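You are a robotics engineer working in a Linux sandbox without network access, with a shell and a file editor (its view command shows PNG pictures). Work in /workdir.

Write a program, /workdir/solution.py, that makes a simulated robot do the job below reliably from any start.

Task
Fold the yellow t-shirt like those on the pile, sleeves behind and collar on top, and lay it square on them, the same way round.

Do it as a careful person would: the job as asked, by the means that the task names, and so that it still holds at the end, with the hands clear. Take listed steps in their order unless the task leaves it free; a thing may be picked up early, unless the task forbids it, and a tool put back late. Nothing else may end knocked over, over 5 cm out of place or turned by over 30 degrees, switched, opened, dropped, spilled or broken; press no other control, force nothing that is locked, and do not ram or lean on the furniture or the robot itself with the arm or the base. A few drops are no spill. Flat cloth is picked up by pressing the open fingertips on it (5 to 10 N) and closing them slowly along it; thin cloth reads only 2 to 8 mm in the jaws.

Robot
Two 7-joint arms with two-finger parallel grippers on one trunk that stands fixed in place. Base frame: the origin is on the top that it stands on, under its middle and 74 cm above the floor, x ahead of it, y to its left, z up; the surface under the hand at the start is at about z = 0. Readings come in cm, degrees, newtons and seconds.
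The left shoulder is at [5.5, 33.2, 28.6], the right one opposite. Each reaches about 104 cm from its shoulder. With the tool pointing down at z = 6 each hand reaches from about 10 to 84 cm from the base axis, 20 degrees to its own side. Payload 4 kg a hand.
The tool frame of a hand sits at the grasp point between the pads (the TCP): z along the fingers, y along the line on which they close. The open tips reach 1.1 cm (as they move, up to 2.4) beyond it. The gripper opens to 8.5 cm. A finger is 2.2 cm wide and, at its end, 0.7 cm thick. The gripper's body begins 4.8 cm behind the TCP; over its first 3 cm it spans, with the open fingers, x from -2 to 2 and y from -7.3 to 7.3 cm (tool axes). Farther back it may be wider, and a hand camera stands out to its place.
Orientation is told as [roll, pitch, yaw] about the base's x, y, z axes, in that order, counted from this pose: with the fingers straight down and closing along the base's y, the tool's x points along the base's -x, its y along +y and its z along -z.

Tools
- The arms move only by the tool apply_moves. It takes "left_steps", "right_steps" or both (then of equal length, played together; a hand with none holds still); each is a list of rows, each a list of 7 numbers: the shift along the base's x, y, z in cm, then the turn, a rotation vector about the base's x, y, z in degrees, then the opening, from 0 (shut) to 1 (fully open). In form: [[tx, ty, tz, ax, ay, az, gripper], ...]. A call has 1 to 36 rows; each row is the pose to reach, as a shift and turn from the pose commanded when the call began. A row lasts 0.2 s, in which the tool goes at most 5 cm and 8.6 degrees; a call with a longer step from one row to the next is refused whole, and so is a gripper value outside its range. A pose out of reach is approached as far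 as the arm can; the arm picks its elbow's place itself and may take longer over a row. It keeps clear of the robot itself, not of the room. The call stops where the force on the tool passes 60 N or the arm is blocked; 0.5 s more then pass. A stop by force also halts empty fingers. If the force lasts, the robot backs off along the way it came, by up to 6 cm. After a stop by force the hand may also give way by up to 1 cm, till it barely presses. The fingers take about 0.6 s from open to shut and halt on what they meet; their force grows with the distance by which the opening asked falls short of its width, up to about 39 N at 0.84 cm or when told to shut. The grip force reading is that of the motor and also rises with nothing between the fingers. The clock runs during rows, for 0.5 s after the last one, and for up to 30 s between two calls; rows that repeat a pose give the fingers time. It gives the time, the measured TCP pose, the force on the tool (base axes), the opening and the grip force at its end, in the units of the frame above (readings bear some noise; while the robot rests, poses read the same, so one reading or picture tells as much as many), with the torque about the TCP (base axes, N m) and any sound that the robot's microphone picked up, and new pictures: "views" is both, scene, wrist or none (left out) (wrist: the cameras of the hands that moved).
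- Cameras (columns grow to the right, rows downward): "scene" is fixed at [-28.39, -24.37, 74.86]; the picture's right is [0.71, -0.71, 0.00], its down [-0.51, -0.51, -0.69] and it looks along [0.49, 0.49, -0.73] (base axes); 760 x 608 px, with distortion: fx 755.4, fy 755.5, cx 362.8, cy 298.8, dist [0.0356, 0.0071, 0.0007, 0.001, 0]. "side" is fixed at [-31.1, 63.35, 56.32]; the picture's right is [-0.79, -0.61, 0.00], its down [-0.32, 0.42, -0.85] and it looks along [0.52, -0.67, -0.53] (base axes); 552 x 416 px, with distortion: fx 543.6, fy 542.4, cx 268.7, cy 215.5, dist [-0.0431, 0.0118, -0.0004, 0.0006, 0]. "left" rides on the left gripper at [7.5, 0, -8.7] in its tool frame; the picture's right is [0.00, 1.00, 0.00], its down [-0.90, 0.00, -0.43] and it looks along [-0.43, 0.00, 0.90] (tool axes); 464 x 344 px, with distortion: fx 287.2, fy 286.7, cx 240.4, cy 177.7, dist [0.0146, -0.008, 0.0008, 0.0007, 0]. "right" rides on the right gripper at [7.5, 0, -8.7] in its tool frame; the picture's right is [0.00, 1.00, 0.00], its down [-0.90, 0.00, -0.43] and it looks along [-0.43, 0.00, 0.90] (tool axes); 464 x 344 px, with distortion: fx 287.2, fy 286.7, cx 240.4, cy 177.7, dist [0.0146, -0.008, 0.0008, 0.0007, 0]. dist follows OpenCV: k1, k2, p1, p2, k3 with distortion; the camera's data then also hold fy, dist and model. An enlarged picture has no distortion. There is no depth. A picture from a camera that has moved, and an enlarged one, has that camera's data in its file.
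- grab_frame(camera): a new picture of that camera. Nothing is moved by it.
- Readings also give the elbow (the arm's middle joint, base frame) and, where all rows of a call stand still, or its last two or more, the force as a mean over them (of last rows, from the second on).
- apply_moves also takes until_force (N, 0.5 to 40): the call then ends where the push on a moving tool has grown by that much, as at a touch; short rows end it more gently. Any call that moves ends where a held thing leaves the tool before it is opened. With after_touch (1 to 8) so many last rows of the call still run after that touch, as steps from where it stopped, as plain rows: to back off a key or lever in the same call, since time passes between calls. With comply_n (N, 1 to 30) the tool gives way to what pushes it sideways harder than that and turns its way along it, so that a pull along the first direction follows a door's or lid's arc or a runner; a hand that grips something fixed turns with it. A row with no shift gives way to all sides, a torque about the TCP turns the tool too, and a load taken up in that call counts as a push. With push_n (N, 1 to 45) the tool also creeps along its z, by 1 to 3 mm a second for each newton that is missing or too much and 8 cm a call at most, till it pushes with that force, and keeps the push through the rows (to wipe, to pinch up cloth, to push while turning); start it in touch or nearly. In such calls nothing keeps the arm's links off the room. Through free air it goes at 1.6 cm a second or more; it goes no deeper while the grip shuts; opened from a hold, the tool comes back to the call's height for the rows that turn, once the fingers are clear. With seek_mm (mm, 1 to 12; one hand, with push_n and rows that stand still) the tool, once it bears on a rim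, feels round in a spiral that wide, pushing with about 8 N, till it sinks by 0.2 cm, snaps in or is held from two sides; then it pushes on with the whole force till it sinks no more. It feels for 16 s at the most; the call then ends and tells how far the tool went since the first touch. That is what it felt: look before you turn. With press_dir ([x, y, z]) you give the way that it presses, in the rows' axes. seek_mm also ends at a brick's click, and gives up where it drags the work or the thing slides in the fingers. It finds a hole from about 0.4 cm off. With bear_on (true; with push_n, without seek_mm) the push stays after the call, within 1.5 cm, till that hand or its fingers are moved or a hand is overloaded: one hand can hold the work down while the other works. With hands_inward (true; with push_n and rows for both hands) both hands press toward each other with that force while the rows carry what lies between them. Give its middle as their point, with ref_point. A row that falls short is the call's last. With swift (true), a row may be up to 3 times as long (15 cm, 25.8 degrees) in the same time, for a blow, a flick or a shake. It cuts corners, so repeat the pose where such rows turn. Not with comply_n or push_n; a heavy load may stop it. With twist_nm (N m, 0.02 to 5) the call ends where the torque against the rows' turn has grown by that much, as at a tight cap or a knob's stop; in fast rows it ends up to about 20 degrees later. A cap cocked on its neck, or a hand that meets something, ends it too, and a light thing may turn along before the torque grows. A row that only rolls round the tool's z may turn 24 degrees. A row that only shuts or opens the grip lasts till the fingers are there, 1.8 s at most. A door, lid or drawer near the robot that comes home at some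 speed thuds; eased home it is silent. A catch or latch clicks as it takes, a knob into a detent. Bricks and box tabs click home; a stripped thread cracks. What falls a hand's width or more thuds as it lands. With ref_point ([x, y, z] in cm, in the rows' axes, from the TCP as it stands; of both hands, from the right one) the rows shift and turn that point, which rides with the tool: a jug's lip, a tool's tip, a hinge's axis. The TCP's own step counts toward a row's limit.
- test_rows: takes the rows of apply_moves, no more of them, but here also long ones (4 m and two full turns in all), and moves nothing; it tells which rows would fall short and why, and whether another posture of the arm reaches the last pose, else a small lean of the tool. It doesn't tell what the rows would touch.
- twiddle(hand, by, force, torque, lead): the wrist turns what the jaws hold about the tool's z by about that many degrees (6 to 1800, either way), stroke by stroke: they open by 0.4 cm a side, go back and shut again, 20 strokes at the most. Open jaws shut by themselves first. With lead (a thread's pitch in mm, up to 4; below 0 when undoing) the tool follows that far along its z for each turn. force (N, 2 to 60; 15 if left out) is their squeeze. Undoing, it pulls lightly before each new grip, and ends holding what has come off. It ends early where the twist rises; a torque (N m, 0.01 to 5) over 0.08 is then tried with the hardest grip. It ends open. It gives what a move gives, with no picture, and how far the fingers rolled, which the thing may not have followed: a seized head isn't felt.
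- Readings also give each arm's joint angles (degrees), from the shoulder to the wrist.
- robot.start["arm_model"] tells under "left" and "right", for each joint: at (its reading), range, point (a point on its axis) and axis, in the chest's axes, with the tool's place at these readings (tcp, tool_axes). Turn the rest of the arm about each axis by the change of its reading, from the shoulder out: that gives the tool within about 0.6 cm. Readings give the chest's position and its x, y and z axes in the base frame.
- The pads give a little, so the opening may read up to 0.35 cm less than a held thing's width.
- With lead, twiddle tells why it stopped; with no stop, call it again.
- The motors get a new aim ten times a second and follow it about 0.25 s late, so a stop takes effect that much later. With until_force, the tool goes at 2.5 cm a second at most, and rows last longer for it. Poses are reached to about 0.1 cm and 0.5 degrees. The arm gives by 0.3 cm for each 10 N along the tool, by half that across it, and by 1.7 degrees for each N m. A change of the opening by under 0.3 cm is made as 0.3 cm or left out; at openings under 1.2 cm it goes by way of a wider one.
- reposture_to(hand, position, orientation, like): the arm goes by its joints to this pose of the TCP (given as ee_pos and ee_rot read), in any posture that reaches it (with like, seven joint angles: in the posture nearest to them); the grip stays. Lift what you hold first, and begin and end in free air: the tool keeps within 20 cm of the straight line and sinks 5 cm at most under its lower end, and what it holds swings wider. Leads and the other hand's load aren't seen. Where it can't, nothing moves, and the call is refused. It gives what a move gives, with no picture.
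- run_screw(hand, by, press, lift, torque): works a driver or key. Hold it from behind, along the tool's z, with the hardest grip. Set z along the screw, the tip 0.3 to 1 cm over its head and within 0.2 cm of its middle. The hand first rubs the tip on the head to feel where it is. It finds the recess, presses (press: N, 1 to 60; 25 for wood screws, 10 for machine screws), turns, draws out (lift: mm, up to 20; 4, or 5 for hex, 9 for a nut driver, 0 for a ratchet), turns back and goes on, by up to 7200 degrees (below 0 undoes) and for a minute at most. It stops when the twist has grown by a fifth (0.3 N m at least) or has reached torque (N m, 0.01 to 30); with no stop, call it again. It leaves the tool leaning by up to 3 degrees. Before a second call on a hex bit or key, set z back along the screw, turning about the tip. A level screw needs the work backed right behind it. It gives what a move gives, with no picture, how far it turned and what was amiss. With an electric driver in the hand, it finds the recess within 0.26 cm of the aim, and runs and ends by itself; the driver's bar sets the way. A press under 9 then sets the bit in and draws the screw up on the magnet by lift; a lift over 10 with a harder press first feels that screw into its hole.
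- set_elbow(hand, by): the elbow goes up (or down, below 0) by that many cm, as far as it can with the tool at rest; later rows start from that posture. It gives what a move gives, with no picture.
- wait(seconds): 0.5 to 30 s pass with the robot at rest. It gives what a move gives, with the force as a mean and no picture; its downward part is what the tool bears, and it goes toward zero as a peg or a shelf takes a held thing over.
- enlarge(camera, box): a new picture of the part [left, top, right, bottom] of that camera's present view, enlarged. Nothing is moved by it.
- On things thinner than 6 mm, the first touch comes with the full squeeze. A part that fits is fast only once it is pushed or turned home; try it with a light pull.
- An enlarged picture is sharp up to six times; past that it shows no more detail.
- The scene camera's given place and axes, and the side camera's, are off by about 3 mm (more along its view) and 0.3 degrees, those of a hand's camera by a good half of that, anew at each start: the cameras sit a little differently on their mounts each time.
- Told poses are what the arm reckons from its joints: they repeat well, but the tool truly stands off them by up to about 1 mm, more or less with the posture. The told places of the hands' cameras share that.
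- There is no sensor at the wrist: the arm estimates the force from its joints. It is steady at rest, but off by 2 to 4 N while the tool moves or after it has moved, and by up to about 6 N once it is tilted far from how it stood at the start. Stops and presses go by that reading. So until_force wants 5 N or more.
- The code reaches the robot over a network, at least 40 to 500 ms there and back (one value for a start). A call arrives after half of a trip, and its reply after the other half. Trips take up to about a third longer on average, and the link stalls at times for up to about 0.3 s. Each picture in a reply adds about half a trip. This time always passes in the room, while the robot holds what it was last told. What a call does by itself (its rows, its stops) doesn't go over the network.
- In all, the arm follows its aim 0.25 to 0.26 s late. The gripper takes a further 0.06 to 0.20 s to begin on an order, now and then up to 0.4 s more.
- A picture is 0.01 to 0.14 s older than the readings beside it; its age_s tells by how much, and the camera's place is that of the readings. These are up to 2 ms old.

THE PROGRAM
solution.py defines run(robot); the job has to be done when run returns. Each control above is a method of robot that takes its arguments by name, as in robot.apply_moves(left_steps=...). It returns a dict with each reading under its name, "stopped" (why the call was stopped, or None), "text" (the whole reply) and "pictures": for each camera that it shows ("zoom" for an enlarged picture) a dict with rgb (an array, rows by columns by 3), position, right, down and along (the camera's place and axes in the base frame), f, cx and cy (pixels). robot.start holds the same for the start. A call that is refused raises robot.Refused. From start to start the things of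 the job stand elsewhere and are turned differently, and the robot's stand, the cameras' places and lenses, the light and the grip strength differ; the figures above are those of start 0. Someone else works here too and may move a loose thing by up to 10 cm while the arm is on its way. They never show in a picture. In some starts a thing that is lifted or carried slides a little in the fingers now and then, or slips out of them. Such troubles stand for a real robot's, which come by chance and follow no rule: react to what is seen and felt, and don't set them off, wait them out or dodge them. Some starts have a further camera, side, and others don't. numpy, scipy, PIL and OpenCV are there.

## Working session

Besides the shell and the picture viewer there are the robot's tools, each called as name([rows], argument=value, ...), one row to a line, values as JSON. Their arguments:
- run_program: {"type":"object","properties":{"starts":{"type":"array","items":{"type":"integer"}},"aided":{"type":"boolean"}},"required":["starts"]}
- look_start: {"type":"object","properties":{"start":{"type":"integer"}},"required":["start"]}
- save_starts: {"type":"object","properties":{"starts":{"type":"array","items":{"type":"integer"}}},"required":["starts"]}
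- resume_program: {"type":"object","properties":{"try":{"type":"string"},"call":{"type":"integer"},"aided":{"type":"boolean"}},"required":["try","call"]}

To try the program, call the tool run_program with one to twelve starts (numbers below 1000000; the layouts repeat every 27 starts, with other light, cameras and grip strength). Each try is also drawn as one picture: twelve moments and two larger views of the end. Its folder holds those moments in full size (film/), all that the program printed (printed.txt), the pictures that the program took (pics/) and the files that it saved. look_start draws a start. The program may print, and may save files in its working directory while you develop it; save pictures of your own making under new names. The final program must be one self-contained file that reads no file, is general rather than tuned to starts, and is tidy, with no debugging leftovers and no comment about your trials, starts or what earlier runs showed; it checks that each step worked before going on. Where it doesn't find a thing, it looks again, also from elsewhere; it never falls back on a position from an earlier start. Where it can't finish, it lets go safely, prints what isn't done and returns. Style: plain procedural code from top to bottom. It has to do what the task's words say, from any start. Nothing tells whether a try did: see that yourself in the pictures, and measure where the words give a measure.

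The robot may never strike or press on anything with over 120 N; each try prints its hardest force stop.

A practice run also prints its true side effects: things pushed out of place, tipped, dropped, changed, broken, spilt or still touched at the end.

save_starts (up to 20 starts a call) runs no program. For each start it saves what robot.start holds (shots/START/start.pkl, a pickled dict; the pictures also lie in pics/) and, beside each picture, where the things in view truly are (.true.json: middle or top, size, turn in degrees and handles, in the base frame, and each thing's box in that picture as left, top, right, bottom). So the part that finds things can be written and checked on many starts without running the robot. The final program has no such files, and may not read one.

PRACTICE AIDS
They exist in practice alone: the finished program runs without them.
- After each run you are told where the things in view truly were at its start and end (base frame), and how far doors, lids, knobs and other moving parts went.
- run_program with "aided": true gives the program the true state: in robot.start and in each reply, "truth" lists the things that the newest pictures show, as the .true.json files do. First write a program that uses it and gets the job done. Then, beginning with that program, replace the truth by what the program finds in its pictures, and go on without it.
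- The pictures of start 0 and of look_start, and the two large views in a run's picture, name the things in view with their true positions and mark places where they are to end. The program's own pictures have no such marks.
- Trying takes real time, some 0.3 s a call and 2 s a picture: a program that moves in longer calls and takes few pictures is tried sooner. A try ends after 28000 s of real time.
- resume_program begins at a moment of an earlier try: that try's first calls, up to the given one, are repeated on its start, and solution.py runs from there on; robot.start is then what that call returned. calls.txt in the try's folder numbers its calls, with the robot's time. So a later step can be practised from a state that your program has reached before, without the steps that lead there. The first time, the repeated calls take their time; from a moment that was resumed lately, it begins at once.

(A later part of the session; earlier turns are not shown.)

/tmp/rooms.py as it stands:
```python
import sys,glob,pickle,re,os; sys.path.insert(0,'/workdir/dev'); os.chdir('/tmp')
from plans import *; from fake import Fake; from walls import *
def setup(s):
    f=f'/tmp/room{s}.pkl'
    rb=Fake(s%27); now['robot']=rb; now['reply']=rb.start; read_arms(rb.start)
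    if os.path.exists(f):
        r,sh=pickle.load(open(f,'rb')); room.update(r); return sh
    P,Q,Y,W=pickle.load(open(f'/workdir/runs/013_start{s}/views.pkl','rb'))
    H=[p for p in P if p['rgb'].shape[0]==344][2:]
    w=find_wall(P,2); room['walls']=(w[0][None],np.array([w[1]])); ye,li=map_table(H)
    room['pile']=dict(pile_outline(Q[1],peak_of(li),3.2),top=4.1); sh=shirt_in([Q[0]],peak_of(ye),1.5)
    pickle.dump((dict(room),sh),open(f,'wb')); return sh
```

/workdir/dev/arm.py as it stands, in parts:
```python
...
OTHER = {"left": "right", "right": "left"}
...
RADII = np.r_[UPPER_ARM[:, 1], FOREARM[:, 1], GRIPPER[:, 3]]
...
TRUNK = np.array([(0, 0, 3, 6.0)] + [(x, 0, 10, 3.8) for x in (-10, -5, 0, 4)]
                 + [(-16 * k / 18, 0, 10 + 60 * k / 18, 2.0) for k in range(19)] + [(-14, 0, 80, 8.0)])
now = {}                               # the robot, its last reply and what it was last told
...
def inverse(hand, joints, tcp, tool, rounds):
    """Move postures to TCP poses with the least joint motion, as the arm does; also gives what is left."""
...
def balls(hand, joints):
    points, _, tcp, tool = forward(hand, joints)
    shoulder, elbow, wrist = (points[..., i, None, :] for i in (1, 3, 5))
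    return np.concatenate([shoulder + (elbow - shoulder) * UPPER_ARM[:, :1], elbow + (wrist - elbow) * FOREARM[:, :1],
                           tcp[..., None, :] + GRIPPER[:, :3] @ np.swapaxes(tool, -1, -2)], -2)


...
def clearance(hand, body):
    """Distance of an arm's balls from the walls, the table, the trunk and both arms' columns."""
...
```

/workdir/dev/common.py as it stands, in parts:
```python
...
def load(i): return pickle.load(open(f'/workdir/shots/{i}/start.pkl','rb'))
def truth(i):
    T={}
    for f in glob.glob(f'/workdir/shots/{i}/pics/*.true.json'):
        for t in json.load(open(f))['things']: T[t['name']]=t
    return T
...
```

run_program(starts=[5,32,59,86,7,34], aided=true)

```text
start 5: the program ran to its end; ended at 283 s after 171 calls; force stops 0; side effects: none; picture: runs/018_start5/film.png
truly, at the start (base frame, cm): yellow t-shirt middle [13.5, 16.2, 2.3], its own corners (two of the hem, then the upper outer ends) [[4.6, 14.3, 0.2], [11.5, 8.3, 1.5], [18.9, 7.3, 1.1], [10.0, 26.3, 0.1]], the middle of its top edge [24.2, 12.7, 1.4], 24% lying open; folded white t-shirt middle [29.8, -20.4, 3.0], turned -63.0 degrees; folded teal t-shirt middle [29.9, -19.5, 1.0], turned -66.0 degrees
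truly, at the end (base frame, cm): yellow t-shirt middle [13.5, 16.2, 2.3], its own corners (two of the hem, then the upper outer ends) [[4.6, 14.3, 0.2], [11.5, 8.3, 1.5], [18.9, 7.3, 1.1], [10.0, 26.3, 0.1]], the middle of its top edge [24.2, 12.7, 1.4], 24% lying open; folded white t-shirt middle [29.8, -20.4, 3.0], turned -63.0 degrees; folded teal t-shirt middle [29.9, -19.5, 1.0], turned -66.0 degrees
{'stopped': None, 'text': "right hand would fall short: row 12, 13, 14 (row 12: the arm would meet the robot's body; short by 0.5 cm and 0.0 degrees; no clear posture reaches the last pose from here; it does with the tool turned by [-8.0, 12.0, -3.0] degrees about the base axes)", 'right hand would fall short': "row 12, 13, 14 (row 12: the arm would meet the robot's body; short by 0.5 cm and 0.0 degrees; no clear posture reaches the last pose from here; it does with the tool turned by [-8.0, 12.0, -3.0] degrees about the base axes)", 'truth': [{'name': 'yellow t-shirt', 'centre': [13.5, 16.2, 2.3], 'corners': [[3.4, 10.0, 0.4], [19.0, 6.2, 2.3], [24.7, 13.5, 1.3], [9.5, 27.6, 0.5]], 'top_z': 6.0, 'own_corners': [[4.6, 14.3, 0.2], [11.5, 8.3, 1.5], [18.9, 7.3, 1.1], [10.0, 26.3, 0.1]], 'lies_open': 0.24, 'neck': [24.2, 12.7, 1.4]}, {'name': 'folded white t-shirt', 'centre': [29.8, -20.4, 3.0], 'size': [18.0, 19.9, 2.0], 'yaw': -63.0, 'tilt': 0, 'foot_top_z': [2.0, 4.1]}, {'name': 'folded teal t-shirt', 'centre': [29.9, -19.5, 1.0], 'size': [18.0, 19.9, 2.0], 'yaw': -66.0, 'tilt': 0, 'foot_top_z': [-0.2, 2.2]}]}

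start 32: the program ran to its end; ended at 249 s after 174 calls; force stops 0; side effects: none; picture: runs/018_start32/film.png
truly, at the start (base frame, cm): yellow t-shirt middle [13.5, 16.2, 2.3], its own corners (two of the hem, then the upper outer ends) [[4.6, 14.3, 0.2], [11.5, 8.3, 1.5], [18.9, 7.3, 1.1], [10.0, 26.3, 0.1]], the middle of its top edge [24.2, 12.8, 1.4], 24% lying open; folded white t-shirt middle [29.8, -20.3, 3.0], turned -63.0 degrees; folded teal t-shirt middle [29.9, -19.5, 1.0], turned -66.0 degrees
truly, at the end (base frame, cm): yellow t-shirt middle [13.5, 16.2, 2.3], its own corners (two of the hem, then the upper outer ends) [[4.6, 14.3, 0.2], [11.5, 8.3, 1.5], [18.9, 7.3, 1.1], [10.0, 26.3, 0.1]], the middle of its top edge [24.2, 12.8, 1.4], 24% lying open; folded white t-shirt middle [29.8, -20.3, 3.0], turned -63.0 degrees; folded teal t-shirt middle [29.9, -19.5, 1.0], turned -66.0 degrees
{'stopped': None, 'text': 'every row is in reach', 'every row is in reach': '', 'truth': [{'name': 'yellow t-shirt', 'centre': [13.5, 16.2, 2.3], 'corners': [[3.4, 10.0, 0.4], [19.0, 6.2, 2.3], [24.7, 13.5, 1.3], [9.5, 27.6, 0.5]], 'top_z': 6.0, 'own_corners': [[4.6, 14.3, 0.2], [11.5, 8.3, 1.5], [18.9, 7.3, 1.1], [10.0, 26.3, 0.1]], 'lies_open': 0.24, 'neck': [24.2, 12.8, 1.4]}]}

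start 59: the program ran to its end; ended at 327 s after 191 calls; force stops 0; side effects: none; picture: runs/018_start59/film.png
truly, at the start (base frame, cm): yellow t-shirt middle [13.5, 16.2, 2.3], its own corners (two of the hem, then the upper outer ends) [[4.6, 14.3, 0.2], [11.5, 8.3, 1.5], [18.9, 7.3, 1.1], [10.0, 26.3, 0.1]], the middle of its top edge [24.2, 12.7, 1.4], 24% lying open; folded white t-shirt middle [29.8, -20.4, 3.0], turned -63.0 degrees; folded teal t-shirt middle [29.9, -19.5, 1.0], turned -66.0 degrees
truly, at the end (base frame, cm): yellow t-shirt middle [13.5, 16.2, 2.3], its own corners (two of the hem, then the upper outer ends) [[4.6, 14.3, 0.2], [11.5, 8.3, 1.5], [18.9, 7.3, 1.1], [10.0, 26.3, 0.1]], the middle of its top edge [24.2, 12.7, 1.4], 24% lying open; folded white t-shirt middle [29.8, -20.4, 3.0], turned -63.0 degrees; folded teal t-shirt middle [29.9, -19.5, 1.0], turned -66.0 degrees
{'stopped': None, 'text': 'every row is in reach', 'every row is in reach': '', 'truth': [{'name': 'yellow t-shirt', 'centre': [13.5, 16.2, 2.3], 'corners': [[3.4, 10.0, 0.4], [19.0, 6.2, 2.3], [24.7, 13.5, 1.3], [9.5, 27.6, 0.5]], 'top_z': 6.0, 'own_corners': [[4.6, 14.3, 0.2], [11.5, 8.3, 1.5], [18.9, 7.3, 1.1], [10.0, 26.3, 0.1]], 'lies_open': 0.24, 'neck': [24.2, 12.7, 1.4]}]}
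refused it found no way there; nothing moved
refused it found no way there; nothing moved
refused it found no way there; nothing moved

start 86: the program ran to its end; ended at 263 s after 171 calls; force stops 0; side effects: none; picture: runs/018_start86/film.png
truly, at the start (base frame, cm): yellow t-shirt middle [13.5, 16.2, 2.3], its own corners (two of the hem, then the upper outer ends) [[4.6, 14.3, 0.2], [11.5, 8.3, 1.5], [18.9, 7.3, 1.1], [10.0, 26.3, 0.1]], the middle of its top edge [24.2, 12.7, 1.4], 24% lying open; folded white t-shirt middle [29.8, -20.4, 3.0], turned -63.0 degrees; folded teal t-shirt middle [29.9, -19.5, 1.0], turned -66.0 degrees
truly, at the end (base frame, cm): yellow t-shirt middle [13.5, 16.2, 2.3], its own corners (two of the hem, then the upper outer ends) [[4.6, 14.3, 0.2], [11.5, 8.3, 1.5], [18.9, 7.3, 1.1], [10.0, 26.3, 0.1]], the middle of its top edge [24.2, 12.7, 1.4], 24% lying open; folded white t-shirt middle [29.8, -20.4, 3.0], turned -63.0 degrees; folded teal t-shirt middle [29.9, -19.5, 1.0], turned -66.0 degrees
{'stopped': None, 'text': "left hand would fall short: row 6, 7 (row 6: the arm would meet the robot's body; short by 2.4 cm and 0.0 degrees; no clear posture reaches the last pose from here; it does with the tool turned by [13.0, -7.0, -1.0] degrees about the base axes)", 'left hand would fall short': "row 6, 7 (row 6: the arm would meet the robot's body; short by 2.4 cm and 0.0 degrees; no clear posture reaches the last pose from here; it does with the tool turned by [13.0, -7.0, -1.0] degrees about the base axes)", 'truth': [{'name': 'yellow t-shirt', 'centre': [13.5, 16.2, 2.3], 'corners': [[3.4, 10.0, 0.4], [19.0, 6.2, 2.3], [24.7, 13.5, 1.3], [9.5, 27.6, 0.5]], 'top_z': 6.0, 'own_corners':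 [[4.6, 14.3, 0.2], [11.5, 8.3, 1.5], [18.9, 7.3, 1.1], [10.0, 26.3, 0.1]], 'lies_open': 0.24, 'neck': [24.2, 12.7, 1.4]}]}

start 7: the program ran to its end; ended at 223 s after 168 calls; force stops 0; side effects: none; picture: runs/018_start7/film.png
truly, at the start (base frame, cm): yellow t-shirt middle [13.1, 14.3, 2.3], its own corners (two of the hem, then the upper outer ends) [[4.1, 13.2, 0.2], [10.5, 6.7, 1.5], [17.9, 5.1, 1.1], [10.5, 24.7, 0.1]], the middle of its top edge [23.5, 10.0, 1.4], 24% lying open; folded white t-shirt middle [28.7, -22.3, 3.0], turned -103.0 degrees; folded teal t-shirt middle [29.1, -21.9, 1.0], turned -106.0 degrees
truly, at the end (base frame, cm): yellow t-shirt middle [13.1, 14.3, 2.3], its own corners (two of the hem, then the upper outer ends) [[4.1, 13.2, 0.2], [10.5, 6.7, 1.5], [17.9, 5.1, 1.1], [10.5, 24.7, 0.1]], the middle of its top edge [23.5, 10.0, 1.4], 24% lying open; folded white t-shirt middle [28.7, -22.3, 3.0], turned -103.0 degrees; folded teal t-shirt middle [29.1, -21.9, 1.0], turned -106.0 degrees
{'stopped': None, 'text': "right hand would fall short: row 8, 9, 10, 11 (row 8: the arm would meet the robot's body; short by 1.9 cm and 0.0 degrees; no clear posture reaches the last pose from here; it does with the tool turned by [-6.0, -29.0, -7.0] degrees about the base axes)", 'right hand would fall short': "row 8, 9, 10, 11 (row 8: the arm would meet the robot's body; short by 1.9 cm and 0.0 degrees; no clear posture reaches the last pose from here; it does with the tool turned by [-6.0, -29.0, -7.0] degrees about the base axes)", 'truth': [{'name': 'yellow t-shirt', 'centre': [13.1, 14.3, 2.3], 'corners': [[2.7, 7.6, 1.4], [17.8, 3.9, 2.3], [23.5, 12.6, 0.3], [10.1, 26.0, 0.5]], 'top_z': 6.0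, 'own_corners': [[4.1, 13.2, 0.2], [10.5, 6.7, 1.5], [17.9, 5.1, 1.1], [10.5, 24.7, 0.1]], 'lies_open': 0.24, 'neck': [23.5, 10.0, 1.4]}]}
refused it found no way there; nothing moved
refused it found no way there; nothing moved

start 34: the program ran to its end; ended at 313 s after 156 calls; force stops 0; side effects: none; picture: runs/018_start34/film.png
truly, at the start (base frame, cm): yellow t-shirt middle [13.1, 14.3, 2.3], its own corners (two of the hem, then the upper outer ends) [[4.1, 13.2, 0.2], [10.5, 6.7, 1.5], [17.9, 5.1, 1.1], [10.5, 24.7, 0.1]], the middle of its top edge [23.5, 10.0, 1.4], 24% lying open; folded white t-shirt middle [28.7, -22.3, 3.0], turned -103.0 degrees; folded teal t-shirt middle [29.1, -21.9, 1.0], turned -106.0 degrees
truly, at the end (base frame, cm): yellow t-shirt middle [13.1, 14.3, 2.3], its own corners (two of the hem, then the upper outer ends) [[4.1, 13.2, 0.2], [10.5, 6.7, 1.5], [17.9, 5.1, 1.1], [10.5, 24.7, 0.1]], the middle of its top edge [23.5, 10.0, 1.4], 24% lying open; folded white t-shirt middle [28.7, -22.3, 3.0], turned -103.0 degrees; folded teal t-shirt middle [29.1, -21.9, 1.0], turned -106.0 degrees
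{'stopped': None, 'text': "left hand would fall short: row 6, 7, 8 (row 6: the arm would meet the robot's body; short by 0.4 cm and 0.0 degrees; no clear posture reaches the last pose from here; it does with the tool turned by [13.0, 6.0, 3.0] degrees about the base axes)", 'left hand would fall short': "row 6, 7, 8 (row 6: the arm would meet the robot's body; short by 0.4 cm and 0.0 degrees; no clear posture reaches the last pose from here; it does with the tool turned by [13.0, 6.0, 3.0] degrees about the base axes)", 'truth': [{'name': 'yellow t-shirt', 'centre': [13.1, 14.3, 2.3], 'corners': [[2.7, 7.6, 1.4], [17.8, 3.9, 2.3], [23.5, 12.6, 0.3], [10.1, 26.0, 0.5]], 'top_z': 6.0, 'own_corners': [[4.1, 13.2, 0.2], [10.5, 6.7, 1.5], [17.9, 5.1, 1.1], [10.5, 24.7, 0.1]], 'lies_open': 0.24, 'neck': [23.5, 10.0, 1.4]}, {'name': 'folded white t-shirt', 'centre': [28.7, -22.3, 3.0], 'size': [18.0, 19.9, 2.0], 'yaw': -103.0, 'tilt': 0, 'foot_top_z': [2.0, 4.1]}, {'name': 'folded teal t-shirt', 'centre': [29.1, -21.9, 1.0], 'size': [18.0, 19.9, 2.0], 'yaw': -106.0, 'tilt': 0, 'foot_top_z': [-0.2, 2.2]}]}
refused it found no way there; nothing moved
```

```bash
cd /tmp && cat > /tmp/pa.py <<'E'
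from rooms import *
setup(34)
def parts(hand,q):
    body=balls(hand,q); fixed=np.r_[TRUNK,now[OTHER[hand]]['model']['column'],now[hand]['model']['column']]
    D=np.linalg.norm(body[:,None]-fixed[:,:3],axis=-1)-RADII[:,None]-fixed[:,3]; D[:8,-4:]=99; D[8:,-4:]-=2
    i,j=np.unravel_index(D.argmin(),D.shape); return f'{D.min():.1f}/{clearance(hand,body):.1f}(b{i},t{j})'
for f in sorted(glob.glob('/workdir/runs/018_*/probe.pkl')):
    for r in pickle.load(open(f,'rb')):
        h=r['hand']; S=r['steps']; dev=[]; 
        for k in range(1,len(S)):
            pr=inverse(h,S[k-1][0],r['P'][k],r['tool'],4)[0]; dev.append((np.abs(pr-S[k][0]).max(),pr))
        k=next((k for k,d in enumerate(dev) if d[0]>4 or S[k+1][1]),None)
        m=re.search(r'short: row (\d+)',r['test'])
        print(h[0],'n',len(r['P'])-1,'test',m.group(1) if m else '-','short',len(S)-1 if S[-1][1] else '-','drift %.1f'%max([d[0] for d in dev[:k]]+[0]),
          ('dev@%d %.0f prev %s pred %s got %s'%(k+1,dev[k][0],parts(h,S[k][0]),parts(h,dev[k][1]),parts(h,S[k+1][0]))) if k is not None else 'none '+parts(h,S[-1][0]), S[-1][1][-90:-35] if 'body' not in S[-1][1] else '')
E
python /tmp/pa.py
```

```text
l n 14 test - short - drift 1.3 dev@13 7 prev -1.5/-1.5(b6,t19) pred -2.7/-2.7(b6,t19) got -1.9/-1.9(b6,t19) 
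l n 9 test 8 short 9 drift 0.3 dev@8 6 prev -0.6/-0.6(b9,t13) pred -1.2/-1.2(b11,t12) got -1.2/-1.2(b11,t12) 
l n 10 test 9 short 9 drift 0.3 dev@9 1 prev 0.3/0.3(b8,t17) pred -1.6/-1.6(b8,t17) got -1.0/-1.0(b8,t17) 
l n 7 test 5 short 5 drift 0.5 dev@4 21 prev 7.5/2.3(b16,t32) pred 6.3/0.9(b16,t32) got 6.3/0.9(b16,t32) 
l n 8 test 5 short 5 drift 0.4 dev@5 2 prev 2.8/2.8(b14,t28) pred 0.8/0.8(b14,t28) got 2.0/2.0(b14,t28) 
l n 14 test - short - drift 0.7 dev@10 6 prev 2.1/2.1(b14,t28) pred 2.1/2.1(b5,t19) got 2.7/2.7(b14,t28) 
l n 9 test - short - drift 1.1 none -3.2/-3.2(b16,t4) 
l n 15 test 4 short 4 drift 0.6 dev@3 5 prev 5.3/5.3(b14,t12) pred 3.4/3.4(b14,t12) got 3.4/3.4(b14,t12) 
l n 6 test 6 short 6 drift 0.2 dev@5 19 prev 2.1/2.1(b5,t19) pred 0.4/0.4(b4,t18) got 1.7/1.7(b4,t18) 
l n 10 test 5 short 5 drift 0.3 dev@5 2 prev 0.2/0.2(b10,t11) pred -1.3/-1.3(b10,t11) got -0.6/-0.6(b10,t11) 
l n 11 test 9 short - drift 2.5 dev@9 55 prev 1.0/1.0(b8,t16) pred -0.8/-0.8(b8,t17) got -0.9/-0.9(b8,t17) 
l n 11 test 10 short 10 drift 0.5 dev@10 1 prev 0.3/0.3(b8,t21) pred -1.5/-1.5(b8,t21) got -0.9/-0.9(b8,t21) 
l n 14 test 13 short 13 drift 0.4 dev@13 2 prev 1.0/-0.4(b15,t32) pred -0.5/-2.2(b15,t32) got 0.1/-1.5(b15,t32) 
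l n 12 test 9 short 8 drift 0.3 dev@8 16 prev 4.0/3.0(b15,t32) pred 3.4/2.3(b15,t32) got 3.6/2.6(b15,t32)  row 1 (row 1: joint 4 at its end (1 is at the shoulder
l n 8 test 6 short 6 drift 0.4 dev@6 1 prev 1.6/1.6(b10,t15) pred -0.4/-0.4(b10,t15) got -0.0/-0.0(b10,t15) 
l n 13 test 6 short 6 drift 0.5 dev@6 1 prev 2.8/2.8(b15,t10) pred 1.1/1.1(b15,t10) got 2.0/2.0(b15,t10) 
l n 10 test 8 short 9 drift 1.8 dev@9 4 prev 0.9/0.9(b13,t28) pred -1.5/-1.5(b13,t28) got 0.9/0.9(b13,t28)  arm can: row 1 (row 1: the arm would meet the other ar
l n 10 test 9 short 9 drift 3.4 dev@9 4 prev 5.6/-0.7(b16,t32) pred 4.2/-2.0(b16,t32) got 5.7/-0.6(b16,t32) 
l n 8 test 5 short 5 drift 0.3 dev@5 3 prev -0.6/-0.6(b16,t8) pred -2.3/-2.3(b16,t8) got -1.4/-1.4(b16,t8) 
l n 7 test 5 short 5 drift 0.9 dev@5 2 prev 2.2/2.2(b14,t10) pred 0.2/0.2(b14,t10) got 0.7/0.7(b14,t10) 
l n 7 test 5 short 5 drift 0.4 dev@5 3 prev 1.6/1.6(b15,t28) pred -0.4/-0.4(b15,t28) got 0.9/0.9(b15,t28)  arm can: row 1 (row 1: the arm would meet the other ar
l n 8 test 7 short 5 drift 0.4 dev@5 1 prev 1.8/1.8(b14,t10) pred 0.8/0.8(b14,t10) got 1.1/1.1(b14,t10) 
l n 10 test 9 short 9 drift 0.5 dev@4 4 prev 8.4/8.4(b7,t17) pred 6.7/6.7(b7,t17) got 6.5/6.5(b7,t17) 
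l n 10 test 8 short 8 drift 2.1 dev@8 1 prev 1.5/1.5(b13,t11) pred -0.5/-0.5(b13,t11) got 0.3/0.3(b13,t11) 
l n 15 test - short - drift 0.5 none 2.8/-2.9(b13,t32) 
l n 10 test 6 short 6 drift 0.3 dev@6 3 prev -0.8/-0.8(b16,t12) pred -1.8/-1.8(b16,t12) got -1.1/-1.1(b16,t12) 
l n 8 test 8 short - drift 0.9 dev@6 15 prev 3.0/-1.1(b13,t32) pred 2.3/-2.1(b13,t32) got 2.2/-2.2(b13,t32) 
l n 8 test - short - drift 0.2 dev@6 8 prev 2.7/2.7(b5,t18) pred 1.4/1.4(b4,t18) got 2.5/2.5(b4,t17) 
r n 14 test 12 short - drift 1.4 dev@12 80 prev 0.9/0.9(b8,t17) pred -0.6/-0.6(b8,t17) got -0.7/-0.7(b8,t17) 
r n 9 test 7 short - drift 1.8 dev@7 49 prev -0.3/-0.3(b7,t21) pred -1.3/-1.3(b7,t21) got -1.0/-1.0(b8,t21) 
r n 9 test 8 short 8 drift 0.5 dev@8 2 prev -0.7/-0.7(b7,t19) pred -2.2/-2.2(b7,t19) got -1.1/-1.1(b7,t19) 
r n 12 test 10 short 10 drift 2.0 dev@10 1 prev -0.1/-0.1(b8,t21) pred -1.4/-1.4(b8,t21) got -0.7/-0.7(b8,t21) 
r n 9 test 8 short 8 drift 0.4 dev@8 3 prev -0.3/-0.3(b8,t16) pred -2.3/-2.3(b8,t16) got -0.4/-0.4(b8,t16) 
r n 11 test 10 short 10 drift 0.6 dev@10 2 prev -0.1/-0.1(b9,t19) pred -2.1/-2.1(b8,t21) got -0.6/-0.6(b8,t21) 
r n 7 test - short - drift 0.5 dev@6 16 prev -2.0/-2.0(b6,t20) pred -3.1/-3.1(b6,t20) got -1.7/-1.7(b6,t20) 
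r n 7 test 6 short 6 drift 0.4 dev@6 5 prev 1.0/1.0(b15,t11) pred -1.1/-1.1(b15,t11) got 1.1/1.1(b15,t11) 
r n 16 test 16 short 16 drift 0.6 dev@13 5 prev 7.7/3.7(b14,t32) pred 6.5/2.0(b14,t32) got 6.3/1.9(b14,t32) 
r n 7 test - short - drift 1.1 dev@6 16 prev -1.2/-1.2(b6,t19) pred -2.7/-2.7(b6,t19) got -1.0/-1.0(b6,t20) 
r n 7 test 6 short 6 drift 1.4 dev@5 6 prev 0.5/0.5(b7,t19) pred -0.5/-0.5(b7,t20) got -0.6/-0.6(b8,t19) 
r n 8 test 7 short 7 drift 1.0 dev@7 5 prev 4.4/-1.0(b16,t32) pred 3.2/-2.3(b16,t32) got 4.5/-0.9(b16,t32) 
r n 10 test 9 short - drift 0.3 dev@8 45 prev -0.5/-0.5(b7,t18) pred -2.0/-2.0(b7,t18) got -0.8/-0.8(b8,t17) 
r n 13 test 11 short 11 drift 1.5 dev@11 3 prev 0.1/0.1(b7,t19) pred -1.2/-1.2(b7,t19) got 0.1/0.1(b7,t19) 
r n 7 test - short - drift 0.3 dev@4 6 prev 1.7/1.7(b7,t21) pred 0.1/0.1(b7,t21) got 0.3/0.3(b7,t21) 
r n 9 test 7 short 7 drift 0.4 dev@7 2 prev 1.1/1.1(b8,t17) pred -0.6/-0.6(b8,t17) got 0.8/0.8(b8,t17) 
r n 9 test 8 short 7 drift 0.4 dev@7 1 prev 1.5/1.5(b8,t17) pred -0.2/-0.2(b8,t17) got 0.2/0.2(b8,t17) 
r n 16 test 13 short 13 drift 0.4 dev@13 2 prev 3.1/3.1(b14,t13) pred 1.4/1.4(b14,t13) got 2.0/2.0(b14,t13) 
r n 15 test 13 short 13 drift 1.6 dev@13 3 prev -0.5/-0.5(b13,t8) pred -2.1/-2.1(b13,t8) got -0.6/-0.6(b13,t8) 
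r n 12 test 7 short 7 drift 0.4 dev@7 4 prev 2.2/2.2(b13,t28) pred 0.4/0.4(b13,t28) got 1.7/1.7(b13,t28)  arm can: row 1 (row 1: the arm would meet the other ar
r n 12 test 10 short 10 drift 0.8 dev@10 1 prev 0.6/0.6(b10,t14) pred -1.2/-1.2(b10,t14) got -0.4/-0.4(b10,t14) 
r n 10 test - short - drift 0.5 dev@10 21 prev 0.6/-2.4(b16,t32) pred -0.5/-4.5(b16,t32) got -0.6/-4.6(b16,t32) 
r n 10 test - short - drift 2.2 dev@7 5 prev 1.3/1.3(b6,t17) pred 0.5/0.5(b6,t17) got 1.0/1.0(b6,t17) 
r n 11 test 11 short 11 drift 0.3 dev@9 6 prev 2.6/2.6(b4,t17) pred 0.6/0.6(b4,t17) got 1.6/1.6(b4,t16) 
r n 14 test 11 short 11 drift 0.3 dev@11 1 prev 1.9/1.9(b16,t12) pred 0.4/0.4(b14,t14) got 1.2/1.2(b14,t14) 
r n 12 test 10 short 10 drift 3.0 dev@10 3 prev 1.3/1.3(b11,t11) pred -0.6/-0.6(b11,t11) got 0.5/0.5(b11,t11) 
r n 8 test 7 short 7 drift 0.6 dev@5 5 prev 1.6/1.6(b6,t17) pred 0.7/0.7(b7,t16) got 0.7/0.7(b7,t16) 
r n 16 test - short - drift 3.2 dev@14 7 prev 2.9/-1.7(b16,t32) pred 1.9/-2.4(b16,t32) got 1.9/-2.5(b16,t32) 
r n 11 test 8 short 8 drift 0.3 dev@8 4 prev 1.4/1.4(b14,t13) pred -0.1/-0.1(b14,t13) got 1.3/1.3(b14,t13) 
r n 9 test 9 short 9 drift 3.0 dev@9 3 prev 2.3/-1.9(b16,t32) pred 0.7/-3.8(b16,t32) got 1.7/-2.6(b16,t32) 
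r n 10 test 9 short - drift 0.4 dev@4 6 prev 11.5/11.5(b8,t18) pred 9.4/9.4(b8,t18) got 9.3/9.3(b8,t18) 
r n 8 test - short - drift 1.4 dev@7 15 prev -0.8/-0.8(b6,t19) pred -2.2/-2.2(b6,t19) got -0.7/-0.7(b6,t19) 
r n 7 test 7 short 7 drift 0.5 dev@6 18 prev -0.5/-0.5(b7,t17) pred -2.2/-2.2(b7,t17) got -1.2/-1.2(b7,t17) 
r n 11 test 11 short - drift 0.4 dev@9 7 prev 0.2/0.2(b7,t18) pred -1.5/-1.5(b7,t18) got -1.2/-1.2(b7,t18) 
r n 9 test - short - drift 0.5 dev@8 15 prev -1.6/-1.6(b6,t20) pred -2.9/-2.9(b6,t19) got -1.4/-1.4(b6,t20) 
r n 9 test - short - drift 1.2 dev@8 7 prev -1.3/-1.3(b6,t18) pred -3.1/-3.1(b6,t18) got -2.0/-2.0(b6,t18) 
r n 11 test - short - drift 0.4 dev@9 7 prev -1.6/-1.6(b5,t18) pred -2.3/-2.3(b5,t18) got -1.2/-1.2(b5,t18) 
r n 13 test 10 short 10 drift 0.5 dev@2 4 prev 16.2/12.3(b8,t21) pred 16.1/10.7(b8,t20) got 16.1/10.6(b8,t20) 
r n 9 test 7 short 7 drift 0.8 dev@7 1 prev 0.2/0.2(b8,t16) pred -1.2/-1.2(b8,t16) got -0.7/-0.7(b8,t16) 
r n 7 test 6 short 6 drift 0.5 dev@6 2 prev -0.1/-0.1(b11,t16) pred -1.8/-1.8(b8,t20) got -0.9/-0.9(b11,t16) 
r n 11 test 9 short 9 drift 0.4 dev@9 3 prev 1.1/1.1(b9,t15) pred -0.7/-0.7(b12,t12) got 0.9/0.9(b9,t15) 
r n 9 test 6 short 6 drift 0.3 dev@6 3 prev 0.2/0.2(b15,t10) pred -1.0/-1.0(b15,t10) got 0.2/0.2(b15,t10) 
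l n 7 test 6 short 5 drift 2.7 dev@5 1 prev 0.5/0.5(b8,t18) pred -1.0/-1.0(b8,t18) got -0.9/-0.9(b8,t18) 
l n 9 test - short - drift 0.4 dev@8 25 prev -0.6/-0.6(b7,t21) pred -2.0/-2.0(b7,t21) got -1.0/-1.0(b7,t21) 
l n 7 test 6 short 6 drift 0.6 dev@6 3 prev -1.1/-1.1(b8,t15) pred -2.4/-2.4(b8,t15) got -1.1/-1.1(b8,t15) 
l n 11 test 10 short 10 drift 1.9 dev@10 1 prev 0.3/0.3(b13,t11) pred -1.3/-1.3(b13,t12) got -0.3/-0.3(b13,t11) 
l n 10 test 9 short - drift 3.6 dev@9 33 prev 2.2/-0.4(b14,t32) pred 0.9/-2.1(b14,t32) got 0.8/-2.0(b14,t32) 
l n 8 test 7 short 7 drift 0.5 dev@7 3 prev -0.3/-0.3(b14,t10) pred -2.1/-2.1(b14,t10) got -0.2/-0.2(b14,t10) 
l n 11 test 10 short 10 drift 0.4 dev@10 3 prev -0.4/-0.4(b8,t18) pred -2.1/-2.1(b8,t18) got -0.8/-0.8(b8,t18) 
l n 9 test 7 short 7 drift 0.6 dev@7 3 prev 0.5/0.5(b9,t14) pred -0.9/-0.9(b9,t14) got -0.5/-0.5(b9,t14) 
l n 8 test 5 short 5 drift 0.2 dev@5 2 prev -0.1/-0.1(b13,t14) pred -0.8/-0.8(b13,t14) got -0.2/-0.2(b13,t14) 
l n 10 test 9 short 9 drift 1.9 dev@9 2 prev -0.7/-0.7(b7,t19) pred -2.1/-2.1(b7,t19) got -0.9/-0.9(b7,t19) 
l n 10 test - short - drift 3.7 dev@10 9 prev -2.5/-2.5(b5,t19) pred -3.2/-3.2(b5,t19) got -2.3/-2.3(b5,t19) 
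l n 9 test 7 short 7 drift 0.6 dev@7 1 prev 1.1/1.1(b11,t14) pred -0.8/-0.8(b11,t14) got -0.4/-0.4(b11,t14) 
l n 16 test - short - drift 2.5 none -2.6/-2.6(b5,t20) 
l n 12 test 11 short 11 drift 1.9 dev@11 3 prev -0.4/-0.4(b16,t4) pred -1.8/-1.8(b13,t10) got -0.4/-0.4(b16,t4) 
```

```bash
cd /workdir && python - <<'E'
import sys; sys.path.insert(0,'dev')
import common,numpy as np
seen=set()
for i in range(27):
    s=common.load(i); k=tuple(np.round(np.r_[s['left_joint angles'],s['right_joint angles']]/10))
    T=common.truth(i); w=[t for n,t in T.items() if 'white' in n]; y=[t for n,t in T.items() if 'yellow' in n]
    print(i,np.round(s['left_joint angles']).astype(int).tolist() if k not in seen else '', np.round(s['right_joint angles']).astype(int).tolist() if k not in seen else '', [(t['centre'][:2],t['yaw']+90) for t in w],[t['centre'][:2] for t in y]); seen.add(k)
E
cp -r dev /tmp/dev_014
```

```text
0 [-70, -34, -33, 116, -18, 93, -140] [53, 28, 1, 72, -1, 80, 128] [([24.2, -2.7], 37.0)] [[-14.4, 10.9]]
1 [-64, -31, -36, 124, -18, 83, -145] [50, 23, 2, 69, -1, 89, 132] [([22.4, -3.3], 27.0)] [[-18.1, 10.8]]
2 [43, 33, 0, 51, 0, 96, 138] [-27, 21, 20, 77, -7, 83, -133] [([41.9, -21.6], 56.0)] [[12.6, -12.8]]
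3 [-67, -32, -36, 122, -18, 85, -143] [48, 25, -1, 81, 0, 74, 131] [([22.4, -3.6], 25.0)] [[-14.7, 13.8]]
4 [42, 33, -2, 51, 1, 96, 137] [-32, 21, 13, 91, -5, 69, -135] [([43.1, -23.8], 79.0)] [[10.9, -12.7]]
5 [-12, 16, 28, 93, -8, 73, -139] [49, 25, 0, 74, 0, 82, 130] [([29.8, -20.4], 27.0)] [[13.5, 16.2]]
6 [27, 35, -33, 53, 18, 96, 127] [-26, 23, 17, 88, -7, 70, -136] [([41.2, -22.5], 64.0)] [[9.9, -13.3]]
7 [-11, 6, 22, 96, -2, 78, -147] [47, 22, 1, 82, 0, 76, 133] [([28.7, -22.3], -13.0)] [[13.1, 14.3]]
8 [58, -18, 30, 122, 10, 74, 149] [53, 26, 3, 73, -1, 81, 130] [([28.2, -8.2], 49.0)] [[-10.2, 11.3]]
9 [36, 31, -9, 55, 5, 94, 136] [19, 12, 52, 92, -10, 80, -145] [([43.6, -20.8], 59.0)] [[8.5, -14.7]]
10 [-15, 16, 26, 82, -7, 84, -138] [51, 26, 0, 73, 0, 82, 130] [([28.9, -18.3], -11.0)] [[12.3, 15.6]]
11 [39, 35, -10, 48, 6, 97, 133] [-6, 8, 27, 98, -4, 75, -146] [([42.2, -21.5], 48.0)] [[5.7, -13.9]]
12 [39, 30, -2, 56, 1, 94, 139] [28, 18, 63, 97, -17, 75, -141] [([36.6, -18.2], 13.0)] [[12.7, -13.3]]
13 [48, 37, 4, 48, -2, 95, 135] [-19, 28, 28, 73, -13, 82, -134] [([47.4, -24.7], 51.0)] [[9.5, -13.9]]
14 [-61, -27, -41, 128, -18, 74, -151] [46, 23, 0, 86, 0, 72, 133] [([24.1, -3.2], 57.0)] [[-11.8, 12.6]]
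15 [36, 31, -8, 55, 4, 94, 137] [-20, 4, 17, 94, -1, 82, -144] [([43.3, -24.2], 66.0)] [[4.6, -13.9]]
16 [58, -17, 31, 123, 9, 72, 149] [49, 23, 1, 69, 0, 89, 132] [([25.9, -2.5], 54.0)] [[-17.2, 12.2]]
17 [32, -11, 13, 125, 3, 65, 160] [50, 24, 1, 73, 0, 82, 131] [([25.2, -3.1], 48.0)] [[-13.0, 10.9]]
18 [33, 43, -9, 45, 6, 92, 141] [-20, 23, 26, 77, -10, 82, -134] [] [[-6.9, -15.1]]
19 [2, 23, 40, 83, -15, 79, -141] [48, 21, 1, 71, -1, 88, 133] [([27.6, -20.1], -10.0)] [[9.0, 13.5]]
20 [34, 43, -6, 48, 4, 90, 142] [26, 13, 62, 91, -11, 83, -143] [([43.9, -24.0], 25.0)] [[6.8, -14.3]]
21 [60, -21, 29, 113, 10, 85, 146] [51, 25, 1, 67, 0, 88, 130] [([22.0, -4.0], 22.0)] [[-13.1, 13.0]]
22 [39, 35, -12, 47, 7, 98, 132] [-4, 6, 31, 95, -3, 80, -145] [] [[13.5, -12.7]]
23 [50, 37, 10, 50, -6, 94, 138] [-25, 24, 17, 81, -7, 76, -137] [] [[-10.7, -12.5]]
24 [67, -21, 35, 121, 12, 77, 144] [50, 29, -2, 81, 1, 70, 128] [([23.2, -0.1], 35.0)] [[-18.5, 13.4]]
25 [-25, 23, 18, 80, -7, 78, -136] [52, 27, 1, 68, -1, 86, 128] [([30.9, -21.8], 39.0)] [[14.9, 12.3]]
26 [33, 31, -15, 55, 8, 95, 134] [-25, 22, 21, 77, -8, 82, -135] [([41.3, -21.4], 41.0)] [[9.3, -14.6]]
```

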